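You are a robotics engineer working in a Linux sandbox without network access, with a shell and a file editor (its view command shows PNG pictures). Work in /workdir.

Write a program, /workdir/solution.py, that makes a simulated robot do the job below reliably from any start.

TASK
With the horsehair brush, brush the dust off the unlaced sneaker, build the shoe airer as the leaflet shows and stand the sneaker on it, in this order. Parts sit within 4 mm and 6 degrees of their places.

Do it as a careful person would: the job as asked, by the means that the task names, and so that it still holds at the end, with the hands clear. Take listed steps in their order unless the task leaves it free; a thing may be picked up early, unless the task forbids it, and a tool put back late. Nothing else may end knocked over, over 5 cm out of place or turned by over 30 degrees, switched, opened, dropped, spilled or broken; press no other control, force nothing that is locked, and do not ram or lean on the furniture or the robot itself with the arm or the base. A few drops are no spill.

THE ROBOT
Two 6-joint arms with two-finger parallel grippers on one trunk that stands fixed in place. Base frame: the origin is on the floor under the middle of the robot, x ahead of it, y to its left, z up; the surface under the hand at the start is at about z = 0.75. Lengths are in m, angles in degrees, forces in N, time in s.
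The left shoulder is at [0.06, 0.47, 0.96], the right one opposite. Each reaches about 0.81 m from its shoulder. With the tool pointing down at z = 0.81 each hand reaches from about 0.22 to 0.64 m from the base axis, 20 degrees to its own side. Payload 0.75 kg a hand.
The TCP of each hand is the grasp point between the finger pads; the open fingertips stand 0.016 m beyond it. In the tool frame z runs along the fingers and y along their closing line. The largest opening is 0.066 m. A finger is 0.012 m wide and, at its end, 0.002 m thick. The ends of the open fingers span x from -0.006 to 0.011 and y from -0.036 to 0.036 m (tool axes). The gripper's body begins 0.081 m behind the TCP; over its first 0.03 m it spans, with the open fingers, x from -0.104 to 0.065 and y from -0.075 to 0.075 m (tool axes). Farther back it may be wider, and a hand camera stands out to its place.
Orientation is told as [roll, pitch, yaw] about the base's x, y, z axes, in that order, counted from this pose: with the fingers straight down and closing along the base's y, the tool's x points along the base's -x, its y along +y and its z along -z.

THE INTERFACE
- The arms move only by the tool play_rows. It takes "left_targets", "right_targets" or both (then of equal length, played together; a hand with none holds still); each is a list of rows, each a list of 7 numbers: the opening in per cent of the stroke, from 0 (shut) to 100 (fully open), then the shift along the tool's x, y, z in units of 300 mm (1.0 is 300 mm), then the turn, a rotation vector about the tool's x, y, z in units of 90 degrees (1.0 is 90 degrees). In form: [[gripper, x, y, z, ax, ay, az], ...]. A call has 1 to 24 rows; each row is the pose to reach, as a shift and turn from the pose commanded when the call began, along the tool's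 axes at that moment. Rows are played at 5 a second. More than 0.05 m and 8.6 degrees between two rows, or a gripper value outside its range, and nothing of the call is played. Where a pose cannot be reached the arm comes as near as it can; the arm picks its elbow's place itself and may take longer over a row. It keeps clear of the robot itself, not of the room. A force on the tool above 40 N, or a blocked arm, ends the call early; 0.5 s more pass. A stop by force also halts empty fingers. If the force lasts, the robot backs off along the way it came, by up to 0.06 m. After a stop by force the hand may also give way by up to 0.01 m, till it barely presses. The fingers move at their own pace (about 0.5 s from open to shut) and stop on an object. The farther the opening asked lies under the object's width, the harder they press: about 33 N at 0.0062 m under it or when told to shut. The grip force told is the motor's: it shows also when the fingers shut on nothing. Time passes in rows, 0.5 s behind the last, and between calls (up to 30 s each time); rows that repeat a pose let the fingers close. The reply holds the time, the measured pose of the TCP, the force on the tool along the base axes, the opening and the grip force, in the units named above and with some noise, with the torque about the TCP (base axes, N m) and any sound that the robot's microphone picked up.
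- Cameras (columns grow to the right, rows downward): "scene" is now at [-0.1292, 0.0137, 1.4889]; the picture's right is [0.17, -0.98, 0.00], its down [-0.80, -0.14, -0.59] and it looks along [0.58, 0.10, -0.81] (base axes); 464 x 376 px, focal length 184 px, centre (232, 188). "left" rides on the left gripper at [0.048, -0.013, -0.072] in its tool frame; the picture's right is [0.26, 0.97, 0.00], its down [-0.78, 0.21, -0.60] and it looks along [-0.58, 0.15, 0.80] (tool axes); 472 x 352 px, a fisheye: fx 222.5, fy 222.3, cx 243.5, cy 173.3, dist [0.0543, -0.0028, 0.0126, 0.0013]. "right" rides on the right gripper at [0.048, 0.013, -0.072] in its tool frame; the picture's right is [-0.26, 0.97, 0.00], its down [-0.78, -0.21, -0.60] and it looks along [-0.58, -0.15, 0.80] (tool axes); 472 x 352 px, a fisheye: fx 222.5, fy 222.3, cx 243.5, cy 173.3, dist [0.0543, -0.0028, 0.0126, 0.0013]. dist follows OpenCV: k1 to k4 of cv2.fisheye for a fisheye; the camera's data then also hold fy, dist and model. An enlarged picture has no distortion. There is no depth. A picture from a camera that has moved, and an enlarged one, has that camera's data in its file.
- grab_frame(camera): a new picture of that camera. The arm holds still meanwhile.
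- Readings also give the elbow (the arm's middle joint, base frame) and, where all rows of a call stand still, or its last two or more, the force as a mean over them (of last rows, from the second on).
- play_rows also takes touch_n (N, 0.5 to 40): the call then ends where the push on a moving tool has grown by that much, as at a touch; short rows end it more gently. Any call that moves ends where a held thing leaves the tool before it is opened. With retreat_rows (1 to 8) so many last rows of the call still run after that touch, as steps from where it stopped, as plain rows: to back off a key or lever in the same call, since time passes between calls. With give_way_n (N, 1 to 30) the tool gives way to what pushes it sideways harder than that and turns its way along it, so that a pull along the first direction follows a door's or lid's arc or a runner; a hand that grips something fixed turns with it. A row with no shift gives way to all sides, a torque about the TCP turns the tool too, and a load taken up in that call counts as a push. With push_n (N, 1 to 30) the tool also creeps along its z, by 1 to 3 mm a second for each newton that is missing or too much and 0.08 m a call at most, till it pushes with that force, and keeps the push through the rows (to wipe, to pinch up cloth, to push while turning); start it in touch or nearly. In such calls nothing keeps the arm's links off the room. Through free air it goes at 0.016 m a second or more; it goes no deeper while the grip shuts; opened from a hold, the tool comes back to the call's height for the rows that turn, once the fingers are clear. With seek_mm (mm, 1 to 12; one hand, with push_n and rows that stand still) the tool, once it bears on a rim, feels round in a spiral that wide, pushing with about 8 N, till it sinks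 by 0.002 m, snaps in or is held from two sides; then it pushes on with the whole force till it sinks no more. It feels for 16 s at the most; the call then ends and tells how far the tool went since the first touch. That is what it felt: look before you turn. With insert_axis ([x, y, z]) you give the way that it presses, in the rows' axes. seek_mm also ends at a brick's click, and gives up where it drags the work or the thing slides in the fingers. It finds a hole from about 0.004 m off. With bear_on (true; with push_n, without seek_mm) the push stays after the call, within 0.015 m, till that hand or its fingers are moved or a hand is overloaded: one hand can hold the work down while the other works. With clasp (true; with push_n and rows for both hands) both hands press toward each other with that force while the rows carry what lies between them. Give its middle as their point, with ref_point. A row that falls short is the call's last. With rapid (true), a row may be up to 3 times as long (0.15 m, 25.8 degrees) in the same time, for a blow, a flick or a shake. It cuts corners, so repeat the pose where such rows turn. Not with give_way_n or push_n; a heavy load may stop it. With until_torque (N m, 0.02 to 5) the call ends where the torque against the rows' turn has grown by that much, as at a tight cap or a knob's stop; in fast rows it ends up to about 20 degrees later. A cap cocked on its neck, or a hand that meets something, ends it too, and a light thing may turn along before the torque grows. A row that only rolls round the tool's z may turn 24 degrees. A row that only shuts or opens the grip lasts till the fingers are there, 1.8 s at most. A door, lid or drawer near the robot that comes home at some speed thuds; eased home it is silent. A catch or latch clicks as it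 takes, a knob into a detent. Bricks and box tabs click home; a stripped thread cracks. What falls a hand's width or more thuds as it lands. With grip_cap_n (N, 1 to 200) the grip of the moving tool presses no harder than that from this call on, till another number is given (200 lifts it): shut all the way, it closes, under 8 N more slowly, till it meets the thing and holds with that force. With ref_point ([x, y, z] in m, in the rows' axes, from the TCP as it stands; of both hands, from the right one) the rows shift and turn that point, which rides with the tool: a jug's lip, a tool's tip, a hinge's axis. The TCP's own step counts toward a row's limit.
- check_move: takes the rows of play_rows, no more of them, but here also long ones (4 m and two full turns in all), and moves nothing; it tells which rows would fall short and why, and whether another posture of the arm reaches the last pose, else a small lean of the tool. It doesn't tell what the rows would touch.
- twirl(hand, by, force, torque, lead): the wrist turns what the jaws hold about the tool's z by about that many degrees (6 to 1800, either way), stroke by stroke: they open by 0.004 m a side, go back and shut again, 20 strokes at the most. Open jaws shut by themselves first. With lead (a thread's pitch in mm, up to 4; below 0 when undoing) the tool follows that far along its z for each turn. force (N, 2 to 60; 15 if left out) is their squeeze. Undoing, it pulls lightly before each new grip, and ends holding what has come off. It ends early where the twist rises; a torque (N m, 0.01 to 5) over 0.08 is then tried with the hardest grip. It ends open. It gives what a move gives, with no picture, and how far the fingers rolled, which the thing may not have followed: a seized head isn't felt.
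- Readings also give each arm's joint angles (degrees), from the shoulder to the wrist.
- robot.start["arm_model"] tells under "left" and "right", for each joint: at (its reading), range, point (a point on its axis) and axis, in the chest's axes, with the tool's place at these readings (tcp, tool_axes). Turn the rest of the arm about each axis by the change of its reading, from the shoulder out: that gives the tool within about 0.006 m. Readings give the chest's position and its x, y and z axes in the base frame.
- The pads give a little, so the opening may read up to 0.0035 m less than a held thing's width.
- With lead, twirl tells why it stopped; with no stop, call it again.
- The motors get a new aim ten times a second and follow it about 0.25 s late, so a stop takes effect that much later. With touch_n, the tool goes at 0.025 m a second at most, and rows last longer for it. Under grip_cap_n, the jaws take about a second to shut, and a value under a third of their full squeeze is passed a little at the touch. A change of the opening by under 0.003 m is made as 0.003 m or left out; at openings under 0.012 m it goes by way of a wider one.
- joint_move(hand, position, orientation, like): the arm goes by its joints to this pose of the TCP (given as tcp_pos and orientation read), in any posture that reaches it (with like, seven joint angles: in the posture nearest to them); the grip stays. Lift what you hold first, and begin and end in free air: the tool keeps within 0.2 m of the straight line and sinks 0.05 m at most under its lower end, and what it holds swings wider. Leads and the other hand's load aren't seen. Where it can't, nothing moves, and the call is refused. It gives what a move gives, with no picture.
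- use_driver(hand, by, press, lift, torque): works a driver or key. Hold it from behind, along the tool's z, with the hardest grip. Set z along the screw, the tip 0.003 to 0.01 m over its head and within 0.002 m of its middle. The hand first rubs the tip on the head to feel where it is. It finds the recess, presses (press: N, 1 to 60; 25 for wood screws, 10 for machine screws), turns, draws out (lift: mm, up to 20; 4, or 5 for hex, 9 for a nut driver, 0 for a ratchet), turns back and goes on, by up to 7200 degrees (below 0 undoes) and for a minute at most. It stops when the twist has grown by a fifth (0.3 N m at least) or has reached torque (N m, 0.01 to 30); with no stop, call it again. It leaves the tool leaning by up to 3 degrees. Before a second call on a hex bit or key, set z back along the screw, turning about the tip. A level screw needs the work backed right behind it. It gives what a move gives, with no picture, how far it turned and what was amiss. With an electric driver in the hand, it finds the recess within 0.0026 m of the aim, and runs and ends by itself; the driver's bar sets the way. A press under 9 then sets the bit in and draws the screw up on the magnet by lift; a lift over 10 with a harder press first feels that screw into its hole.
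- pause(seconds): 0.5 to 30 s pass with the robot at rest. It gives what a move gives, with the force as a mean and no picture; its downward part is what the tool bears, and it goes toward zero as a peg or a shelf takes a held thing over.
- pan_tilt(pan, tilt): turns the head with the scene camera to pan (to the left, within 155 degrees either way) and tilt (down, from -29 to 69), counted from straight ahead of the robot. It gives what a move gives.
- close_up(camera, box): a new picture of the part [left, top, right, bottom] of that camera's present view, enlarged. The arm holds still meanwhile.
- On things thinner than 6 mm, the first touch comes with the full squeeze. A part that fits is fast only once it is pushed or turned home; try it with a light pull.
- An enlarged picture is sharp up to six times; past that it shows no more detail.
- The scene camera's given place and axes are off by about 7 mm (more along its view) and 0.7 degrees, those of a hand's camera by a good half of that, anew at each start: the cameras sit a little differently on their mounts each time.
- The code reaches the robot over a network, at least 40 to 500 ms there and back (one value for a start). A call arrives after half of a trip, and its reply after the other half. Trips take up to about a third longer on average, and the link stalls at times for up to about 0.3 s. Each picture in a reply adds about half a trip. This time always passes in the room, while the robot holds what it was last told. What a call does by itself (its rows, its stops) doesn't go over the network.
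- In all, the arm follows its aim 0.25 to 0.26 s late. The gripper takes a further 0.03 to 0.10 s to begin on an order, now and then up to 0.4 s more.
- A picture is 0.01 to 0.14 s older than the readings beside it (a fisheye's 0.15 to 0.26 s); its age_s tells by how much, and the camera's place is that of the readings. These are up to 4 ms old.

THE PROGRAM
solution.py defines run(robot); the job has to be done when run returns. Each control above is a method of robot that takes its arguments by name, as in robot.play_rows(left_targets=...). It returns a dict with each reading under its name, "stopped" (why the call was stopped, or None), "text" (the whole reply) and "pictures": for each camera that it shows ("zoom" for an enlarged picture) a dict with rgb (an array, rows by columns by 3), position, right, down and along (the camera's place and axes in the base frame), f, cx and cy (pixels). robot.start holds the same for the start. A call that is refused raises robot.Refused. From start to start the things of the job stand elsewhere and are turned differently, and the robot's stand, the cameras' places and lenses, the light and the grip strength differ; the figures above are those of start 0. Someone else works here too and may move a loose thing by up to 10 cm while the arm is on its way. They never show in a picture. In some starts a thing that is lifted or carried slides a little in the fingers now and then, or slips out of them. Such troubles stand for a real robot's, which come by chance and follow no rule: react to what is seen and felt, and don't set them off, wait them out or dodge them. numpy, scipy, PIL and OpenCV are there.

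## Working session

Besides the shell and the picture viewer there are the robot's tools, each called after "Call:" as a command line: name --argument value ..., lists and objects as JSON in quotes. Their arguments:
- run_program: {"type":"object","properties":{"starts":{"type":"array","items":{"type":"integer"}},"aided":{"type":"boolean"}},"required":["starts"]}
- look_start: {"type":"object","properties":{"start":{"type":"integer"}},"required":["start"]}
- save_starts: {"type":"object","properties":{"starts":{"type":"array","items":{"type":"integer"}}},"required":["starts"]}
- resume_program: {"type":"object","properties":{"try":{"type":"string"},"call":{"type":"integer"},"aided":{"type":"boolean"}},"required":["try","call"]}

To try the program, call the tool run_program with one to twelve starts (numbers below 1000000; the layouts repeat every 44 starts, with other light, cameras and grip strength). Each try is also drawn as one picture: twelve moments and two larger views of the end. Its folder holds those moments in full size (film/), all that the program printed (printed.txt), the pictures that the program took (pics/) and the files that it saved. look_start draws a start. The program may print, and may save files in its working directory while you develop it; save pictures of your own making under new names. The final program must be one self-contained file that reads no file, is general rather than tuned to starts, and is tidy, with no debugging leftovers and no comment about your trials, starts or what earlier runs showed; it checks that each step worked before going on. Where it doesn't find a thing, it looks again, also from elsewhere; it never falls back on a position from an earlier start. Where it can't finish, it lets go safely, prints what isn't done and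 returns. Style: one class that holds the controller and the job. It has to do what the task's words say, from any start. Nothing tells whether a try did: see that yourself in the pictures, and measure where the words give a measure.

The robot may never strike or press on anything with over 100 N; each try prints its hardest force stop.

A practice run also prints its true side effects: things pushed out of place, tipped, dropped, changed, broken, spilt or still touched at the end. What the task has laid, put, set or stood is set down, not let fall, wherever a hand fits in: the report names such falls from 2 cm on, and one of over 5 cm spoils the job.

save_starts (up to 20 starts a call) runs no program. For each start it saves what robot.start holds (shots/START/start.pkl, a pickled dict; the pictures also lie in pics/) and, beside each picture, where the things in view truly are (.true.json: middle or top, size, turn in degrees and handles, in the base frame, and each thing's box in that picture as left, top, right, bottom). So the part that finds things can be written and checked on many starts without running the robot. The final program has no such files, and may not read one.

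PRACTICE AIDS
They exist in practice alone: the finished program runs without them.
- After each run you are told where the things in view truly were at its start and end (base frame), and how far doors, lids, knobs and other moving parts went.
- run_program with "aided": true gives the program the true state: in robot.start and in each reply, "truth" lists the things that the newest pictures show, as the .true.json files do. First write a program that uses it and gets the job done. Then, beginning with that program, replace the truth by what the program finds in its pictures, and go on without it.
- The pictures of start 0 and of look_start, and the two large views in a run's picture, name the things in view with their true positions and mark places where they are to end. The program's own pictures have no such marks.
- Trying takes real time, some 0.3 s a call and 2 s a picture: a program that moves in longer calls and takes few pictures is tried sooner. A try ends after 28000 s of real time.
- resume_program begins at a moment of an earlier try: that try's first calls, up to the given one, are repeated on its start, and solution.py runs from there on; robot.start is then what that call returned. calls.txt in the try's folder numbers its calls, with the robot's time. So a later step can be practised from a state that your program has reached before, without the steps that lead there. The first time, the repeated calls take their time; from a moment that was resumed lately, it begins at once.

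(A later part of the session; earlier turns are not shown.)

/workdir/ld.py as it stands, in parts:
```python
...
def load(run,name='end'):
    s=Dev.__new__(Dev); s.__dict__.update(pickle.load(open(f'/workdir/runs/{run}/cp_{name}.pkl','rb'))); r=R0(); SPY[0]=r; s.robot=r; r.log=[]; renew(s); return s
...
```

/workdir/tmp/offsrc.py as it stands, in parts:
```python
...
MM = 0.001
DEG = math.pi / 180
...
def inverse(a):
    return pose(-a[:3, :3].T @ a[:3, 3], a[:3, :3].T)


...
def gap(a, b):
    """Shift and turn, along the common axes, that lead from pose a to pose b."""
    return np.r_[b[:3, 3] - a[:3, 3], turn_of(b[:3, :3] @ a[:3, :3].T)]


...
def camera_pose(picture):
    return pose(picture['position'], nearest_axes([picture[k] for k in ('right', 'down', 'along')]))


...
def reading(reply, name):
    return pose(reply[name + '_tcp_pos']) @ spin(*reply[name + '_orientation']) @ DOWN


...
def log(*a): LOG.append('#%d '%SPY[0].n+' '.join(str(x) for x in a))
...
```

```bash
cd /workdir; cat src/h_see.py src/i_handle.py
```

```text
    # ------------------------------------------------------------ looking

    def hand_view(self, arm):
        picture = self.robot.grab_frame(camera=arm.name)['pictures'][arm.name]
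        set_joints(arm, camera_pose(picture) @ inverse(arm.mount))
        return make_view(picture, arm.camera)

    def head_view(self, points):
        """The scene camera's enlarged picture of some points."""
        pixels = project(self.overview, points)[0]
        size = np.array(self.overview.rgb.shape[1::-1])
        half = size * np.clip((np.ptp(pixels, axis=0) / size).max(), 1 / 6, 0.99) / 2
        middle = np.clip((pixels.min(0) + pixels.max(0)) / 2, half, size - half)
        reply = self.robot.close_up(camera='scene', box=np.r_[middle - half, middle + half].tolist())
        return make_view(reply['pictures']['zoom'], self.head)

    def view_of(self, thing, margin=10 * MM):
        corners = apply(world(thing), thing.corners)
        return self.head_view(np.vstack([corners + step for step in block((-1, 1), (-1, 1), (0, 1)) / MM * margin]))

    def in_sight(self):
        return (self.room + [part for thing in self.known for part in thing.parts]
                + [part for arm in self.arms for part in arm.body])

    def measure(self, views, things, loose, arm=None, tries=24, least=0.6):
        """Fit the loose frames, and an arm's tool, to the views. Tells whether enough of each
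        thing's edges were met; if not, nothing changes."""
        free = list(loose)
        if arm:
            rates = tool_rates(arm)
            free.append((arm.tool, np.linalg.cholesky(rates @ arm.doubt @ rates.T)))
        homes = [node.at for node, _ in free]
        wanted = [part for other in self.known for part in other.parts] + (arm.fingers if arm else [])
        result = fit(views, self.in_sight(), wanted, free, tries)
        for thing in things:
            own = [part in thing.parts for part in wanted]
            share = result.met[own].sum() / max(result.count[own].sum(), 20)
            if min(share, result.support + 0.1) < least * thing.sharpness:
                for (node, _), home in zip(free, homes):
                    node.at = home
                return False
        if arm:
            learn(arm, result.doubt[-1])
        return True

    def calibrate_camera(self, arm):
        """Find how the hand's camera sits on its mount, from the fingers at two openings."""
        views = []
        for opening in (STROKE / 3, STROKE):
            self.grip(arm, opening, 5)
            views.append(self.hand_view(arm))
            for part in arm.body[:4]:
                views[-1].own.append(frame(inverse(arm.tool.at) @ world(part), arm.tool, part.shape))
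        fingers = views[0].own[:2] + views[1].own[:2]
        fits = []
        for x, y in ((0, 0), (0, 4), (0, -4), (4, 0), (-4, 0)):
            arm.camera.at = arm.mount @ shift(x * MM, y * MM)
            for tries in (64, 1):
                result = fit(views, [self.table], fingers, [(arm.camera, MOUNT_DOUBT)], tries)
            fits.append((result.met.sum() / max(result.count.sum(), 20), arm.camera.at))
        share, arm.camera.at = max(fits, key=lambda pair: pair[0])
        if share < 0.6:
            raise RuntimeError('the %s camera does not show its fingers' % arm.name)

    def calibrate_arm(self, arm):
        """Learn the errors of an arm's readings from views of the foot in unlike postures."""
        side, seen = math.copysign(1, arm.points[0, 1]), 0
        for roll, pitch, yaw in ((0, 0, 0), (-35, 0, 70), (0, -35, -50), (-15, 15, -20), (-15, -15, 30)):
            target = drawn_in(arm, world(self.foot) @ shift(0, 0, 0.17)
                              @ spin(side * roll, pitch) @ spin(z=side * yaw) @ DOWN)
            if self.route(arm, target):
                self.travel(arm, target)
                seen += self.measure([self.hand_view(arm)], [self.foot], [], arm, tries=96, least=0.75)
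            if seen == 3:
                return self.park(arm)
        raise RuntimeError('the %s hand does not see the foot' % arm.name)

    def survey(self):
        """Find the board with the foot and the sides, and with them the scene camera's place."""
        self.read(self.robot.pan_tilt(pan=next(self.pans), tilt=55))
        picture = self.robot.grab_frame(camera='scene')['pictures']['scene']
        self.head.at = camera_pose(picture)
        self.overview = make_view(picture, self.head)
        self.foot.parent, self.foot.at = None, shift(0.42, 0.05, BOARD_TOP)
        places = search(self.overview, [frame(shape=TABLE), frame(self.foot.at, None, BOARD), self.foot],
                        self.foot, (0.2, 0.35), 5 * MM, range(-12, 13, 4), 3)
        self.known = [self.board, self.foot] + self.sides
        for thing, x, y in zip(self.known[1:], (0, -0.05, 0.05), (0, 0.275, 0.275)):
            thing.parent, thing.at = self.board, shift(x, y)
        for _, self.board.at in places:
            views = [self.head_view(apply(self.board.at, block((-130, 130), (y - 160, y + 160), (0, 50))))
                     for y in (280, 0, -280)]
            loose = [(self.board, spread([8, 8, 0], [0, 0, 1])), (self.head, HEAD_DOUBT)]
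            loose += [(thing, spread([1, 1.5, 0], [0, 0, 0.3])) for thing in self.known[1:]]
            if self.measure(views, [self.foot], loose, tries=64):
                self.room[2:] = [frame(None, self.board, KEEP_OUT)]
                return
        self.known = []
        raise RuntimeError('the board with the foot was not found')

    def grounded(self, at, eye):
        """A pose moved along the line of sight onto the table, the board or the foot."""
        floors = [self.table] + [thing for thing in (self.board, self.foot) if thing in self.known]
        height = 1 - cast(np.r_[at[:2, 3], 1], np.array([[0, 0, -1.0]]), floors)[0][0]
        ray = at[:3, 3] - eye
        return shift(*ray * (height - at[2, 3]) / ray[2]) @ at

    def spot(self, view, group, centre, extent):
        """Search a view for like things that are not known. Those found become known; the others
        are returned."""
        like = group[0]
        probe = make_thing(like.name, *(part.shape for part in like.parts))
        probe.at = shift(*centre[:2], (TABLE_TOP + BOARD_TOP) / 2)
        things, places = self.in_sight() + probe.parts, []
        for score, at in search(view, things, probe, extent, like.grain, like.yaws, 3 + 2 * len(group)):
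            probe.at = self.grounded(at, world(view.camera)[:3, 3])
            if not any(overlap(probe, other) for other in self.known):
                for scale, tries in ((2, 32), (1, 1)):
                    result = fit([view], things, probe.parts, [(probe, scale * ON_TABLE)], tries)
                in_full = len(visible_edges(view, probe.parts, probe.parts).points)
                share = result.met.sum() / max(result.count.sum(), 0.5 * in_full, 20) / like.sharpness
                if min(share, result.support / like.sharpness) > 0.75:
                    places.append((share + score, probe.at))
        missing = list(group)
        for _, probe.at in sorted(places, key=lambda place: -place[0]):
            if missing and not any(overlap(probe, other) for other in self.known):
                thing = missing.pop(0)
                flip = like.yaws.stop == 180 and world(thing)[:3, 0] @ probe.at[:3, 0] < 0
                thing.parent, thing.at = None, probe.at @ spin(z=180 * flip)
                self.known.append(thing)
        return missing

    def views_from_hands(self, centre):
        """Pictures of a spot from each empty hand that can get above it."""
        for arm in sorted(self.arms, key=lambda arm: norm(arm.points[1] - centre)):
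            target = drawn_in(arm, shift(centre[0] - 0.03, centre[1], TABLE_TOP + 0.22) @ DOWN)
            if not arm.held and norm(target[:2, 3] - centre[:2]) < 0.22 and self.route(arm, target):
                arm.opening = STROKE
                self.travel(arm, target)
                view = self.hand_view(arm)
                self.park(arm)
                yield view

    def find(self, group, centre, extent):
        """Find like things round a centre, else anywhere on and behind the board: with the scene
        camera, and with the hands' cameras."""
        self.known = [thing for thing in self.known if thing not in group]
        tiles = apply(world(self.board), list(itertools.product((0, 0.22), (-0.33, -0.11, 0.11, 0.33), [0])))
        tiles = [(tile, (0.13, 0.13)) for tile in tiles[norm(tiles - centre).argsort()]]
        looks = [(False, centre, extent), (True, centre, extent)]
        looks += [(False, *tile) for tile in tiles] + [(True, *tile) for tile in tiles[:3]]
        for by_hand, middle, extent in looks:
            reach = np.array(extent) + np.abs(group[0].shape.corners).max()
            middle = np.r_[middle[:2], TABLE_TOP]
            for view in self.views_from_hands(middle) if by_hand else [
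                    self.head_view(middle + block((-1, 1), (-1, 1), (0, 1)) / MM * (*reach, 0.03))]:
                group = self.spot(view, group, middle, extent)
                if not group:
                    return
        raise RuntimeError('the %s was not found' % group[0].name)

    def refresh(self, thing):
        """Measure a thing that no hand holds, and search for it if it isn't where it was. The
        parts of the airer hide each other, so less of them has to show."""
        if thing in self.known:
            view = self.view_of(thing, 20 * MM)
            tests = [(1, 24, 0.75), (3, 96, 0.75)] + [(0.3, 1, 0.5)] * hangs_on(thing, self.foot)
            if any(self.measure([view], [thing], [(thing, scale * ON_TABLE)], None, tries, least)
                   for scale, tries, least in tests):
                return
        self.find([thing], world(thing)[:3, 3], (0.12, 0.12))
    # ------------------------------------------------------------ places

    def slot(self, k):
        return [make_place(shift((2 * k - 1) * SLOT_X, 0, SLOT_FLOOR), self.foot, SLIDE_IN)]

    def notch(self, k):
        """Where a bar lies in a pair of notches, either way round."""
        ends = [apply(inverse(world(self.foot)) @ world(side), np.r_[0, NOTCHES[k]] * MM)
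                for side in self.sides]
        yaw = math.atan2(*(ends[1] - ends[0])[1::-1]) / DEG
        middle = shift(0, (ends[0][1] + ends[1][1]) / 2, SLOT_FLOOR + NOTCHES[k][1] * MM)
        return [make_place(middle @ spin(z=yaw + flip), self.foot, DROP_IN) for flip in (0, 180)]

    def perch(self):
        """Where the sneaker stands: toe up the slope of the slats, heel at the heel stop."""
        return [make_place(shift(0, -33.6 * MM, 72.9 * MM) @ spin(y=-7.85, z=-90), self.foot, BACK_IN)]

    def brush_places(self):
        """Where the brush was, and near enough to that for a hand that hardly reaches."""
        home = world(self.brush.home)
        return self.vacant(self.brush, [
            make_place(shift(x, y) @ home, None, [step @ lean for step in LAY_DOWN],
                       cost + math.hypot(x, y) / 0.01)
            for x, y in ((0, 0), (-0.012, 0), (-0.025, 0), (-0.015, -0.02), (-0.015, 0.02))
            for cost, lean in BRUSH_LEANS[:5]])

    def shelves(self, thing):
        """Where a thing may wait for another hand or another grasp."""
        if thing is self.sneaker:
            return self.vacant(thing, [
                make_place(shift(x, y, -BOARD_THICKNESS) @ spin(z=yaw), self.board, cost=5 * (x - y + 0.05))
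                for x in (0.19, 0.22) for y in (0.14, 0.18, 0.22) for yaw in (-105, -90, -75, 75, 90, 105)])
        if thing is self.brush:
            return [make_place(shift(0, y, SLOT_FLOOR) @ spin(z=yaw), self.foot)
                    for y in (-0.06, 0, 0.06) for yaw in (-110, -90, -70, 70, 90, 110)]
        if thing in self.sides:
            return []
        flat = [make_place(shift(-0.02, -0.175) @ spin(z=yaw), self.board) for yaw in (0, 180)]
        return self.vacant(thing, flat + [place for k in range(1, 6) for place in self.notch(k)],
                           [self.board] + self.sides)

    def vacant(self, thing, places, supports=()):
        """The places at which a thing is clear of all others, and of the brush's own place."""
        others = [other for other in self.known if other is not thing and other not in supports]
        if self.brush.home and thing is not self.brush:
            others.append(frame(None, self.brush.home, self.brush.shape))
        return [place for place in places if all(
            distance(frame(None, place, part.shape), other, 9 * MM) > 8 * MM
            for part in thing.parts[:2] for other in others)]

    # ------------------------------------------------------------ planning

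    def strain(self, arm, thing, tool, at=None):
        """The cost of having a hand open round a thing; infinite if it can't be there. If the
        thing's pose is given, the hand has to keep clear of it, too."""
        above = backed_off(tool, 0.045)
        joints = joints_for(arm, tool) if within_reach(arm, tool) and within_reach(arm, above) else None
        if joints is None or leeway(arm, joints) < 6 * DEG or joints_for(arm, above) is None:
            return math.inf
        before = arm.held, thing.parent, thing.at
        arm.held, thing.parent, thing.at = None, None, shift(z=-1) if at is None else at
        room = self.clearance(arm, joints, thing.gape, [self.table, self.board] + thing.parts, 15 * MM)
        arm.held, thing.parent, thing.at = before
        if room < 2 * MM:
            return math.inf
        return 30 * MM / room - 2 + max(0, stretch(arm, tool) - 0.57) / 0.015 + abs(joints[5]) / 2

    def holds(self, thing, start, arms, grasps):
        """The ways to get hold of a thing at a pose, or where it is if none is given. Each comes
        with the least that it can cost, the cheapest first."""
        for arm in arms:
            if start is None and arm.held is thing:
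                return [(0, arm, Record(at=inverse(arm.hold.at @ thing.at), leans=[]))]
        free = [arm for arm in arms if arm.held is None or arm.held is thing]
        return sorted(((grasp.cost + 2 * self.shunned.count(grasp), arm, grasp)
                       for arm in free for grasp in grasps or thing.grasps), key=lambda way: way[0])

    def plan(self, thing, places, arms, grasps=None, start=None):
        """The cheapest way for one hand to take a thing to one of some places, or just to take it."""
        best = Record(cost=math.inf)
        holds, start = self.holds(thing, start, arms, grasps), world(thing) if start is None else start
        goals = [(place, world(place) @ place.entry[-1])
                 for place in sorted(places, key=COST) if place.cost < math.inf]
        for least, arm, grasp in holds:
            near = [(place, goal) for place, goal in goals if within_reach(arm, goal @ grasp.at)]
            if places and not (near and least + near[0][0].cost < best.cost - 0.5):
                continue
            cost, lean = math.inf if grasp.leans else 0, None
            for more, tilt in grasp.leans:
                if least + more < min(cost, best.cost - 0.5):
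                    total = least + more + self.strain(arm, thing, start @ tilt @ grasp.at, start @ tilt)
                    cost, lean = (total, tilt) if total < cost else (cost, lean)
            for place, goal in near or [(None, None)]:
                total = cost
                if place and cost + place.cost < best.cost - 0.5:
                    total += place.cost + self.strain(arm, thing, goal @ grasp.at)
                    total += norm(turn_of(goal @ inverse(start))) / 3
                elif place:
                    break
                if total < best.cost:
                    best = Record(cost=total, arm=arm, grasp=grasp, lean=lean, place=place)
        return best

    # ------------------------------------------------------------ handling

    def watch(self, arm, thing):
        """Measure a thing that a hand is about to take."""
        view = self.view_of(thing, 40 * MM) if thing is self.sneaker else self.hand_view(arm)
        if not self.measure([view], [thing], [(thing, spread([2, 2, 0.3], [0.2, 0.2, 1.5]))], arm, least=0.68):
            raise RuntimeError('the %s is not where it was' % thing.name)

    def watch_load(self, arm, place=None):
        """Measure how a thing sits in the fingers, and where the hand and the airer are.
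        Returns the last picture."""
        thing = arm.held
        self.check_load(arm)
        views = [] if thing is self.sneaker else [self.hand_view(arm)]
        if place or thing in (self.sneaker, self.brush):
            views.append(self.view_of(thing, 30 * MM if place else 5 * MM))
        things, loose = [thing], [(arm.hold, thing.play)]
        if place and place.parent is self.foot:
            things.append(self.foot)
            loose.append((self.foot, spread([1, 1, 0], [0, 0, 0.4])))
        hold = arm.hold.at
        tests = [(0, 1, 0.75)] + [(swing, 4, 0.75) for swing in (0, 20, -20, 40, -40)] + [(0, 1, 0.55)]
        for swing, scale, least in tests:
            arm.hold.at = spin(y=swing) @ hold
            if self.measure(views, things, [(node, scale * doubt) for node, doubt in loose], arm,
                            24 * scale, least):
                return views[-1]
        raise RuntimeError('the %s has shifted in the fingers' % thing.name)

    def check_load(self, arm):
        if not fits_between(arm.held, arm.width):
            raise RuntimeError('the %s is not in the fingers' % arm.held.name)

    def tool_for(self, arm, at):
        """The tool's pose that brings a hand's load to a pose."""
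        return at @ inverse(arm.hold.at @ arm.held.at)

    def pick(self, thing, way):
        arm, self.grasp = way.arm, way.grasp

        def above(height):
            return backed_off(world(thing) @ way.lean @ way.grasp.at, height)

        arm.opening = thing.gape
        self.travel(arm, drawn_in(arm, above(thing.depth + 0.03)))
        self.watch(arm, thing)
        self.go(arm, above(thing.depth + 0.008), pace=10 * MM)
        self.watch(arm, thing)
        self.go(arm, above(thing.depth + 0.002), above(0), pace=6 * MM)
        if norm(gap(arm.tool.at, above(0))[:3]) > 3 * MM:
            self.go(arm, above(0))
        if norm(gap(arm.tool.at, above(0))[:3]) > 6 * MM:
            raise RuntimeError('the fingers met something beside the %s' % thing.name)
        # The fingers centre the thing between them; what is off along their faces stays.
        arm.hold.at = moved(np.eye(4), gap(np.eye(4), inverse(arm.tool.at) @ above(0)) * (1, 0, 1, 0, 1, 0))
        self.grip(arm, 0, 2)
        if not fits_between(thing, arm.width):
            self.grip(arm, thing.gape)
            raise RuntimeError('the fingers did not close on the %s' % thing.name)
        back = rolled_back(way.lean, arm.width) if thing is self.brush else np.eye(4)
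        arm.origin = make_place(thing.at, thing.parent, [step @ way.lean @ back for step in DROP_IN])
        arm.held, thing.parent, thing.at = thing, arm.hold, inverse(way.grasp.at) @ back
        thing.home = thing.home or arm.origin
        self.lift(arm, 0.03)
        self.check_load(arm)

    def put(self, arm, place):
        """Lower the load into a place, and let go once it is down."""
        thing = arm.held

        def way_in(aside=0):
            return [self.tool_for(arm, world(place) @ shift(aside, aside) @ step) for step in place.entry]

        self.travel(arm, drawn_in(arm, shift(z=0.025) @ way_in()[0]))
        for aside in np.array([0, 0, 1, -1, 0, 1.8, -1.8]) * MM:
            self.watch_load(arm, place)
            self.go(arm, way_in(aside)[0])
            self.watch_load(arm, place)
            self.go(arm, *way_in(aside)[1:], pace=3.5 * MM)
            self.watch_load(arm, place)
            if misplaced(thing, world(place) @ place.entry[-1])[2] < 1.8 * thing.slack:
                return self.release(arm, place)
            self.lift(arm, 0.03)
        raise RuntimeError('the %s does not go into its place' % thing.name)

    def release(self, arm, place):
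        thing, arm.held = arm.held, None
        thing.parent, thing.at = place.parent, place.at
        self.grip(arm, thing.gape)
        self.go(arm, drawn_in(arm, backed_off(arm.tool.at, thing.depth + 0.02)), pace=10 * MM)
        self.park(arm)
        self.refresh(thing)

    def carry(self, thing, way):
        if way.cost == math.inf:
            raise RuntimeError('no hand can take the %s where it is to go' % thing.name)
        if way.arm.held is not thing:
            self.pick(thing, way)
        if way.place:
            self.put(way.arm, way.place)

    def relay(self, thing, places, arms, grasps=None):
        """The cheapest way to a shelf from which one of the given hands can take a thing on."""
        shelves = self.shelves(thing)
        for shelf in shelves:
            shelf.cost += 4 + self.plan(thing, places, arms, grasps, world(shelf)).cost
        return self.plan(thing, shelves, self.arms) if shelves else Record(cost=math.inf)

    def bring(self, thing, places, arms, grasps=None):
        """Take a thing to one of some places, or with none given just take it; by way of a shelf
        if one grasp can hardly do that."""
        if all(arm.held is not thing for arm in self.arms):
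            self.refresh(thing)
        way = self.plan(thing, places, arms, grasps)
        relay = self.relay(thing, places, arms, grasps) if way.cost > 10 else way
        if relay.cost < way.cost:
            self.carry(thing, relay)
            way = self.plan(thing, places, arms, grasps)
        self.carry(thing, way)
        return way
```

```bash
cd /workdir; cat src/j_brush.py src/k_job.py src/z_run.py; cat sn.py ld.py
```

```text
    # ------------------------------------------------------------ brushing

    def brush_tool(self, at, brush, patch, k, offset):
        """The right tool's pose with the bristles at a patch's kth point, or off it along the
        patch's axes, for a pose of the sneaker."""
        return self.tool_for(self.arms[1], at @ shift(*patch.points[k] + patch.axes @ offset) @ brush)

    def brush_choices(self, patch):
        """The best ways to hold the brush to a patch that keep the hands apart."""
        left, right = self.arms
        choices = []
        for brush in brush_poses(patch, np.sign(self.tool_for(right, np.eye(4))[0, 3])):
            tools = [self.brush_tool(world(self.sneaker), brush.at, patch, *end) for end in STROKE_ENDS]
            if all(distance(frame(tool, None, PALM), part, 20 * MM) > 15 * MM
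                   for tool in tools for part in left.body[:-1] + self.sneaker.parts):
                choices.append(brush)
        return sorted(choices, key=COST)[:8]

    def stations(self, patch):
        """Where to hold the sneaker, low over the foot and with a patch in the scene camera's view,
        and how to hold the brush to that patch."""
        facing, brushes = spin(z=-math.atan2(*patch.axes[1::-1, 2]) / DEG), self.brush_choices(patch)
        for tilt, heading in itertools.product((0, 15, 30), range(150, 286, 15)):
            turned = spin(y=-tilt, z=heading) @ facing
            middle = world(self.foot)[:3, 3] - (0, 0, apply(turned, self.sneaker.corners)[:, 2].min())
            shown = unit(self.head.at[:3, 3] - middle) @ apply(turned, patch.axes[:, 2])
            cost = tilt / 30 + abs(heading - 210) / 90 + 12 * max(0, 0.55 - shown)
            for x, y, z, brush in itertools.product((-0.04, 0.03, 0.1), (-0.04, 0.03, 0.1),
                                                    (0.045, 0.075, 0.11, 0.15), brushes):
                yield Record(at=shift(*middle + (x, y, z)) @ turned, brush=brush.at, postures=[],
                             cost=cost + brush.cost + 15 * z)

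    def reaches(self, patch, way):
        """Whether the hands reach all of a patch; adds their postures and efforts to the way."""
        left, right = self.arms
        way.joints = joints_for(left, self.tool_for(left, way.at))
        if way.joints is None:
            return False
        for end in (*STROKE_ENDS, (-1, STAND_OFF)):
            way.postures.append(joints_for(right, self.brush_tool(way.at, way.brush, patch, *end)))
            if way.postures[-1] is None or np.ptp(way.postures, axis=0).max() > 0.6:
                return False
        way.cost += effort(left, way.joints) + max(effort(right, joints) for joints in way.postures) - 2.3
        return True

    def has_room(self, patch, way):
        """Whether both hands can get to their poses and have room there."""
        left, right = self.arms
        if self.clearance(left, way.joints, left.width) < 15 * MM:
            return False
        set_body(left, way.joints, left.width)
        free = (all(self.clearance(right, posture, right.width, self.sneaker.parts) > 10 * MM
                    for posture in way.postures)
                and self.route(right, true_forward(right, way.postures[-1])[0], (0, 30 * MM, 12 * MM)))
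        set_body(left, left.joints, left.width)
        return free and self.route(left, self.tool_for(left, way.at))

    def station(self, patch):
        """The easiest way to have both hands at a patch."""
        ways = sorted(self.stations(patch), key=COST)
        while ways:
            way = ways.pop(0)
            if way.postures:
                if self.has_room(patch, way):
                    return way
            elif self.reaches(patch, way):
                bisect.insort(ways, way, key=COST)
        raise RuntimeError('the brush does not reach a part of the sneaker')

    def rub(self, patch, brush, depth):
        """Run the bristles to and fro over a patch, then take the brush away. Both arms give way
        to the push, so after each round the strokes are shifted by what they have missed."""
        right, at, offset = self.arms[1], world(self.sneaker), np.array([0, 0, -depth])
        clear = self.brush_tool(at, brush, patch, -1, STAND_OFF)
        self.travel(right, clear)
        self.check_load(right)
        for _ in range(3):
            tools = [self.brush_tool(at, brush, patch, k, offset) for k in range(len(patch.points))]
            planned = self.go(right, *tools, pace=20 * MM)
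            reached = (inverse(world(self.sneaker)) @ world(self.brush) @ inverse(brush))[:3, 3]
            missed = (patch.points[-1] - reached) @ patch.axes[:, 1]
            offset[1] = np.clip(offset[1] + 0.8 * missed, -8 * MM, 14 * MM)
            right.joints = planned  # lest the servo make up for the push
        self.go(right, clear, pace=20 * MM)
        self.rest_brush()

    def rest_brush(self):
        """Hold the brush out of the way and side-on to the scene camera, and measure it."""
        right, spot = self.arms[1], apply(world(self.board), (-0.02, -0.29, 0.17))
        sight = spot - self.head.at[:3, 3]
        self.travel(right, drawn_in(right, pose(spot) @ spin(z=math.atan2(sight[0], -sight[1]) / DEG) @ DOWN))
        self.watch_load(right)

    def hues(self, patch):
        """How blue the spots of a patch look; not a number where they don't show plain leather.
        The dust is beige, so this grows as it comes off."""
        view = self.watch_load(self.arms[0])
        colours = np.log(cv2.GaussianBlur(view.rgb, (0, 0), 1.5) + 1)
        hues, square = colours[..., 2] - colours[..., 0], np.ones((7, 7))
        steep = cv2.morphologyEx(np.dstack([hues, colours[..., 1] / 4]), cv2.MORPH_GRADIENT, square)
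        hues[(steep.max(2) > 0.07) | (view.rgb.mean(2) < 70)] = np.nan
        hues = sample(hues, project(view, apply(world(self.sneaker), patch.spots))[0])
        return np.where(hues > np.fmax.reduce(hues, None) - 0.15, hues, np.nan)

    def clean(self, patch):
        """Brush a patch, each time more firmly, till its hue has changed much at once, or has
        changed and changes no more."""
        if max(norm(turn_of(arm.hold.at)) for arm in self.arms) > 26 * DEG:
            raise RuntimeError('the brush or the sneaker has turned in the fingers')
        left, way = self.arms[0], self.station(patch)
        self.travel(left, self.tool_for(left, way.at))
        self.settle(left)
        hues = self.hues(patch)
        for depth in (8, 10, 13):
            self.rub(patch, way.brush, depth * MM)
            before, hues = hues, self.hues(patch)
            changes = (hues - before)[np.isfinite(hues - before)]
            change = np.median(changes) if len(changes) > 5 else 0
            patch.gain += change
            if change > 0.026 or change < 0.006 and patch.gain > 0.012:
                break
        self.dusty.remove(patch)
    # ------------------------------------------------------------ the job

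    def prepare(self):
        """Get the hands out of the way, find the things and calibrate cameras and arms."""
        for arm in self.arms[::-1]:
            self.calibrate_camera(arm)
            self.lift(arm, max(PARKED[arm.name][2, 3] - arm.tool.at[2, 3], 0), 25 * MM)
            self.park(arm)
        self.survey()
        for group, centre, extent in ((self.slats, (0.01, -0.26, 0), (0.1, 0.13)),
                                      ([self.heel_stop], (0.01, -0.32, 0), (0.1, 0.1)),
                                      ([self.brush], (0.2, -0.1, 0), (0.1, 0.12)),
                                      ([self.sneaker], (0.25, 0.15, 0), (0.12, 0.16))):
            self.find(group, apply(world(self.board), centre), extent)
        for arm in self.arms:
            self.calibrate_arm(arm)

    def brush_sneaker(self):
        """The left hand holds the sneaker by one wall while the right one brushes the other side."""
        left, right = self.arms
        while self.dusty:
            if not right.held:
                self.bring(self.brush, [], [right], BRUSHING_GRASPS)
                self.rest_brush()
            sides = {patch.side for patch in self.dusty}
            grasps = [grasp for side in sides for grasp in PINCHES[-side]]
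            if left.held:
                self.carry(self.sneaker, self.relay(self.sneaker, [], [left], grasps))
            grasp = self.bring(self.sneaker, [], [left], grasps).grasp
            self.watch_load(left)
            for patch in [patch for patch in self.dusty if grasp in PINCHES[-patch.side]]:
                self.clean(patch)
        if left.held:
            self.carry(self.sneaker, self.relay(self.sneaker, self.perch(), [left]))
        if np.median([patch.gain for patch in self.patches]) < 0.008:
            raise RuntimeError('the sneaker looks as dusty as before')

    def return_brush(self):
        if self.arms[1].held or norm(gap(world(self.brush), world(self.brush.home))[:3]) > 0.04:
            places = self.brush_places()
            if not places:
                raise RuntimeError('the place of the brush is taken')
            self.bring(self.brush, places, self.arms)
        offset = gap(world(self.brush), world(self.brush.home))
        if norm(offset[:3]) > 0.04 or norm(offset[3:]) > 25 * DEG:
            raise RuntimeError('the brush is not back in its place')

    def install(self, group, places):
        """Bring the nearest of some like things to a place, till one sits there."""
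        for share in (0.7, 0.7, 0.7, 0.85, 1):
            if any(thing in self.known and sits(thing, places, share) for thing in group):
                return
            if share < 1:
                goal = world(places[0])[:3, 3]
                self.bring(min(group, key=lambda thing: norm(world(thing)[:3, 3] - goal)), places, self.arms)
        raise RuntimeError('the %s does not sit in its place' % group[0].name)

    def build_airer(self):
        """As the leaflet shows: the sides, the heel stop at their low end, and the five slats."""
        self.refresh(self.foot)
        for k in (1, 0):
            self.install([self.sides[k]], self.slot(k))
        self.install([self.heel_stop], self.notch(0))
        loose = list(self.slats)
        for k in range(1, 6):
            self.install(loose, self.notch(k))
            loose = [slat for slat in loose if not sits(slat, self.notch(k))]
        for bar in self.slats + [self.heel_stop]:
            self.refresh(bar)
            if not any(sits(bar, self.notch(k)) for k in range(6)):
                raise RuntimeError('the %s has left its notches' % bar.name)

    def stand_sneaker(self):
        self.install([self.sneaker], self.perch())

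    def let_go(self, arm):
        """Set down what a hand holds, if need be without seeing it, and park the hand."""
        if arm.held and arm.width < 2.5 * MM:
            attach(arm.held, None)
            self.known.remove(arm.held)
            arm.held = None
        if arm.held:
            thing = arm.held
            way = self.plan(thing, [arm.origin] + self.shelves(thing), [arm])
            place = way.place if way.cost < math.inf else arm.origin
            with contextlib.suppress(RuntimeError):
                self.put(arm, place)
            if arm.held:
                steps = [drawn_in(arm, self.tool_for(arm, world(place) @ step)) for step in place.entry]
                self.travel(arm, drawn_in(arm, shift(z=0.025) @ steps[0]))
                self.go(arm, *steps, pace=4 * MM)
                self.release(arm, place)
        self.park(arm)

    def recover(self):
        """After a mishap: empty and park both hands, and look at everything anew."""
        self.shunned.append(self.grasp)
        for arm in self.arms:
            self.let_go(arm)
        for thing in [thing for thing in self.known if thing is not self.board]:
            with contextlib.suppress(RuntimeError):
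                self.refresh(thing)

    def insist(self, step):
        """Do a step, which goes on from wherever it has got to. Returns the trouble, if it lasts."""
        for attempt in range(12):
            try:
                if attempt:
                    self.recover()
                return step()
            except (RuntimeError, self.robot.Refused) as error:
                trouble = str(error)
        return trouble

    def work(self):
        steps = {'finding the things': self.prepare, 'brushing the sneaker': self.brush_sneaker,
                 'putting the brush back': self.return_brush, 'building the airer': self.build_airer,
                 'standing the sneaker on the airer': self.stand_sneaker}
        for k, step in enumerate(steps.values()):
            trouble = self.insist(step)
            if trouble:
                for arm in self.arms:
                    with contextlib.suppress(RuntimeError, self.robot.Refused):
                        self.let_go(arm)
                print('Stopped, as %s. Not done: %s.' % (trouble, ', '.join(list(steps)[k:])))
                return
        print('The sneaker is brushed and stands on the airer.')


def run(robot):
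    ShoeCare(robot).work()
from ld import *
import io
exec(open('/workdir/tmp/shn.py').read())
NAMES=shape_names(globals())
class Un(pickle.Unpickler):
    def persistent_load(s,k): return NAMES[k]
def snaps(run): return pickle.load(open(f'/workdir/runs/{run}/snap.pkl','rb'))
def opened(h):
    st,vs,things,loose,arm,a,k=Un(io.BytesIO(h['data'])).load(); s=ShoeCare.__new__(ShoeCare); s.__dict__.update(st); renew(s)
    return s,[make_view(v,v['cam']) for v in vs],things,loose,arm,a,k
def terr(s,h,thing):
    T=h['truth'].get(TN[thing.name]); tf=h['tfoot']
    if not T or not tf: return np.full(3,np.nan)
    c=apply(world(thing),(thing.corners.min(0)+thing.corners.max(0))/2)-world(s.foot)[:3,3]+(0,0,BOARD_TOP); f=np.r_[tf['centre'][:2],0]
    return min((c-(np.array(t['centre'])-f) for t in T),key=norm)/MM
def overlay(s,v,arm=None,sc=2):
    return draw(v,s.in_sight(),[p for o in s.known for p in o.parts]+(arm.fingers if arm else []),sc)
def tile(ims,cols,out='/workdir/tmp/a.png'):
    h=max(i.shape[0] for i in ims); w=max(i.shape[1] for i in ims); ims=[np.pad(i,((0,h-i.shape[0]),(0,w-i.shape[1]),(0,0))) for i in ims]
    ims+=[np.zeros_like(ims[0])]*(-len(ims)%cols)
    cv2.imwrite(out,np.vstack([np.hstack(ims[i:i+cols]) for i in range(0,len(ims),cols)]))
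from off import *
def load(run,name='end'):
    s=Dev.__new__(Dev); s.__dict__.update(pickle.load(open(f'/workdir/runs/{run}/cp_{name}.pkl','rb'))); r=R0(); SPY[0]=r; s.robot=r; r.log=[]; renew(s); return s
def who(s,arm,joints,width=None,spared=()):
    set_body(arm,joints,width or arm.width); load=arm.held.parts if arm.held else []; mv=arm.body+[arm.pod]+load
    nm=lambda p: getattr(p,'name',None) or getattr(p.parent,'name',None) or [k for k,v in globals().items() if v is p.shape or (isinstance(v,list) and any(x is p.shape for x in v))] or str((p.shape.bounds/MM).round().tolist())
    r=sorted([(round(distance(p,o,.03)/MM,1),str(nm(p)),str(nm(o))) for o in s.in_sight() if o not in mv for p in mv if not (o in spared and p in arm.fingers+load)])[:3]
    set_body(arm,arm.joints,arm.width); return r
def failed(k):
    from mock import Mock
    s=Mock.__new__(Mock); s.__dict__.update(pickle.load(open(f'/workdir/tmp/fail{k}.pkl','rb'))); return s
def why(s,arm,thing,at,grasps=None,n=6):
    out=[]
    for g in sorted(grasps or thing.grasps,key=lambda g:g.cost):
        t=at@g.at; q=joints_for(arm,t); lab=mmdeg(gap(DOWN,g.at)).round().tolist()
        if q is None or joints_for(arm,shift(z=.045)@t) is None: out.append((-100-abs(stretch(arm,t)-.4)/MM,lab,'reach %.0f'%(stretch(arm,t)/MM))); continue
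        b=thing.parent,thing.at,arm.held; thing.parent,thing.at,arm.held=None,at,None; w=who(s,arm,q,thing.gape,[s.table,s.board]+thing.parts); thing.parent,thing.at,arm.held=b
        out.append((float(w[0][0]),lab,w[0][1:]))
    for o in sorted(out,key=lambda o:-o[0])[:n]: print(arm.name,o)
```

```bash
cd /workdir; cat tmp/a4.py; cat tmp/a5.py; cat > tmp/b1.py <<'E'
from ld import *
import sys
for run in sys.argv[1:]:
    L=pickle.load(open(f'runs/{run}/log.pkl','rb'))
    ages=[];dts=[];drift=[]
    for i in range(2,len(L)):
        n,kw,r=L[i]
        if n=='grab_frame' and kw['camera']!='scene' and L[i-1][0]=='play_rows':
            p=r['pictures'][kw['camera']]
            ages.append(p.get('age_s',np.nan)); 
            if 'clock' in r: dts.append(r['clock']-L[i-1][2]['clock'])
    print(run,'keys',[k for k in r if k not in('text',)][:8],[k for k in p],'age',np.nanmin(ages),np.nanmax(ages),'dt',np.percentile(dts,[0,50,100]) if dts else None)
    # call overhead
    ov=[]
    for i in range(2,len(L)):
        if L[i][0]=='play_rows' and L[i-1][0]=='play_rows':
            rows=len(list(L[i][1].values())[0]); ov.append(L[i][2]['clock']-L[i-1][2]['clock']-rows*.2)
    print('  overhead',np.percentile(ov,[0,10,50]))
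E
./py tmp/b1.py 030_start61 030_start107 030_start97 030_start100 029_start223 029_start231; cat py
```

```text
from ld import *
U=np.r_[[MM]*3,[DEG]*3]
for run in sys.argv[1:]:
    R=pickle.load(open(f'/workdir/runs/{run}/tools.pkl','rb'))
    for an in ('left','right'):
        rows=[r for r in R if r['arm']==an]; z=[]
        for r in rows:
            e=gap(np.eye(4),inverse(r['pred'])@r['tool']); sd=np.sqrt(np.diag(r['C'])+np.diag(r['R'])); z.append(e/sd)
            if abs(e/sd).max()>4 and len(sys.argv)<4: print('  ',an,r['n'],r['name'],r['caller'],(e/U).round(1),(sd/U).round(1),'sh %.2f'%r['share'])
        z=np.array(z); print(run,an,len(rows),'rms z',np.sqrt((z**2).mean(0)).round(1),'max',abs(z).max(0).round(1))
from ld import *
U=np.r_[[MM]*3,[DEG]*3]
run,an=sys.argv[1:3]
R=pickle.load(open(f'/workdir/runs/{run}/tools.pkl','rb'))
last=None
for r in [r for r in R if r['arm']==an]:
    A=Record(**r['A']); t=forward(A,r['q'])[0]
    if last is not None and norm(last-r['q'])<float(sys.argv[3]): continue
    last=r['q']
    print('%4d %-9s %-13s'%(r['n'],r['name'],r['caller']),(r['q']/DEG).round().astype(int),(t[:3,3]/MM).round().astype(int),'err',(gap(t,r['tool'])/U).round(1),'sd',(np.sqrt(np.diag(r['R']))/U).round(1)[:3],r['trail'].astype(int),'%.2f'%r['share'])
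030_start61 keys ['stopped', '5.16 times; it has an f, cx and cy of its own', 'truth', 'pictures'] ['position', 'right', 'down', 'along', 'f', 'cx', 'cy', 'fy', 'dist', 'model', 'age_s', 'rgb'] age 0.151 0.198 dt None
  overhead [0.6 0.7 0.7]
030_start107 keys ['stopped', '5.97 times; it has an f, cx and cy of its own', 'truth', 'pictures'] ['position', 'right', 'down', 'along', 'f', 'cx', 'cy', 'fy', 'dist', 'model', 'age_s', 'rgb'] age 0.163 0.197 dt None
  overhead [0.7 0.7 0.8]
030_start97 keys ['stopped', '5.94 times; it has an f, cx and cy of its own', 'truth', 'pictures'] ['position', 'right', 'down', 'along', 'f', 'cx', 'cy', 'fy', 'dist', 'model', 'age_s', 'rgb'] age 0.206 0.25 dt None
  overhead [0.5 0.6 0.7]
030_start100 keys ['stopped', 'taken', 'truth', 'pictures'] ['position', 'right', 'down', 'along', 'f', 'cx', 'cy', 'fy', 'dist', 'model', 'age_s', 'rgb'] age 0.181 0.244 dt None
  overhead [0.5 0.6 0.6]
029_start223 keys ['stopped', '5.14 times; it has an f, cx and cy of its own', 'truth', 'pictures'] ['position', 'right', 'down', 'along', 'f', 'cx', 'cy', 'fy', 'dist', 'model', 'age_s', 'rgb'] age 0.165 0.219 dt None
  overhead [0.6 0.7 0.7]
029_start231 keys ['stopped', '5.34 times; it has an f, cx and cy of its own', 'truth', 'pictures'] ['position', 'right', 'down', 'along', 'f', 'cx', 'cy', 'fy', 'dist', 'model', 'age_s', 'rgb'] age 0.185 0.258 dt None
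  overhead [0.6 0.7 0.7]
#!/bin/bash
cd /workdir; PYTHONPATH=$PYTHONPATH:/workdir python3 "$@"
```

```bash
cd /workdir; cat > tmp/b2.py <<'E'
from ld import *
import sys
U=np.r_[[MM]*3,[DEG]*3]
for run in sys.argv[1:]:
    L=pickle.load(open(f'runs/{run}/log.pkl','rb'))
    R=pickle.load(open(f'/workdir/runs/{run}/tools.pkl','rb'))
    out=[]
    for r in R:
        n=r['n']; an=r['arm']
        # find the last play_rows of this arm before n
        i=n
        while i>0 and L[i][0]!='play_rows': i-=1
        if an+'_targets' not in L[i][1] or L[i+1][0]!='grab_frame': continue
        rows=np.array(L[i][1][an+'_targets']); 
        if len(rows)<2: continue
        v=(rows[-1,1:4]-rows[-2,1:4])*300
        t0=reading(L[i][2],an); p=L[i+1][2]['pictures'][an]
        mount=inverse(reading(L[0][2],an))@camera_pose(L[0][2]['pictures'][an])
        t1=camera_pose(p)@inverse(mount)
        d=(inverse(t0)@t1)[:3,3]/MM
        e=gap(np.eye(4),inverse(r['pred'])@r['tool'])/U
        out.append((v[2],d[2],e[2],p['age_s']))
    o=np.array(out)
    print(run)
    for lo,hi in ((-99,-1),(-1,4),(4,7),(7,12),(12,22),(22,28),(28,50)):
        m=(o[:,0]>=lo)&(o[:,0]<hi)
        if m.any(): print('  v %d..%d n=%d drift %.1f  innov z %.1f +- %.1f'%(lo,hi,m.sum(),o[m,1].mean(),o[m,2].mean(),o[m,2].std()))
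E
ls runs/*/tools.pkl; ./py tmp/b2.py 030_start61 030_start107 030_start97 030_start100
```

```text
runs/029_start223/tools.pkl
runs/029_start231/tools.pkl
runs/030_start100/tools.pkl
runs/030_start107/tools.pkl
runs/030_start61/tools.pkl
runs/030_start97/tools.pkl
030_start61
  v -1..4 n=44 drift -0.1  innov z 0.2 +- 0.4
  v 4..7 n=11 drift 0.1  innov z 0.2 +- 0.8
  v 7..12 n=25 drift 0.2  innov z 0.2 +- 0.8
  v 12..22 n=14 drift 0.5  innov z -0.3 +- 0.4
  v 22..28 n=3 drift -0.1  innov z -1.2 +- 0.9
  v 28..50 n=26 drift 0.6  innov z -0.4 +- 1.0
030_start107
  v -1..4 n=35 drift -0.0  innov z 0.0 +- 0.4
  v 4..7 n=10 drift 0.1  innov z 0.3 +- 0.6
  v 7..12 n=24 drift 0.3  innov z 0.2 +- 0.8
  v 12..22 n=22 drift 0.5  innov z -0.2 +- 0.4
  v 22..28 n=7 drift 0.2  innov z -0.3 +- 0.7
  v 28..50 n=21 drift 0.6  innov z -0.6 +- 1.2
030_start97
  v -1..4 n=29 drift -0.1  innov z 1.3 +- 0.8
  v 4..7 n=8 drift 0.1  innov z 0.7 +- 1.5
  v 7..12 n=25 drift 0.1  innov z 1.2 +- 1.4
  v 12..22 n=20 drift 0.1  innov z -0.8 +- 1.7
  v 22..28 n=9 drift 0.1  innov z -0.2 +- 1.4
  v 28..50 n=22 drift 0.3  innov z -1.8 +- 2.5
030_start100
  v -1..4 n=20 drift -0.1  innov z 1.1 +- 0.9
  v 4..7 n=5 drift 0.1  innov z 1.4 +- 1.8
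  v 7..12 n=10 drift 0.1  innov z 0.8 +- 1.7
  v 12..22 n=13 drift 0.1  innov z -0.2 +- 0.9
  v 22..28 n=8 drift 0.3  innov z -0.6 +- 3.3
  v 28..50 n=10 drift 0.4  innov z -4.9 +- 3.8
```

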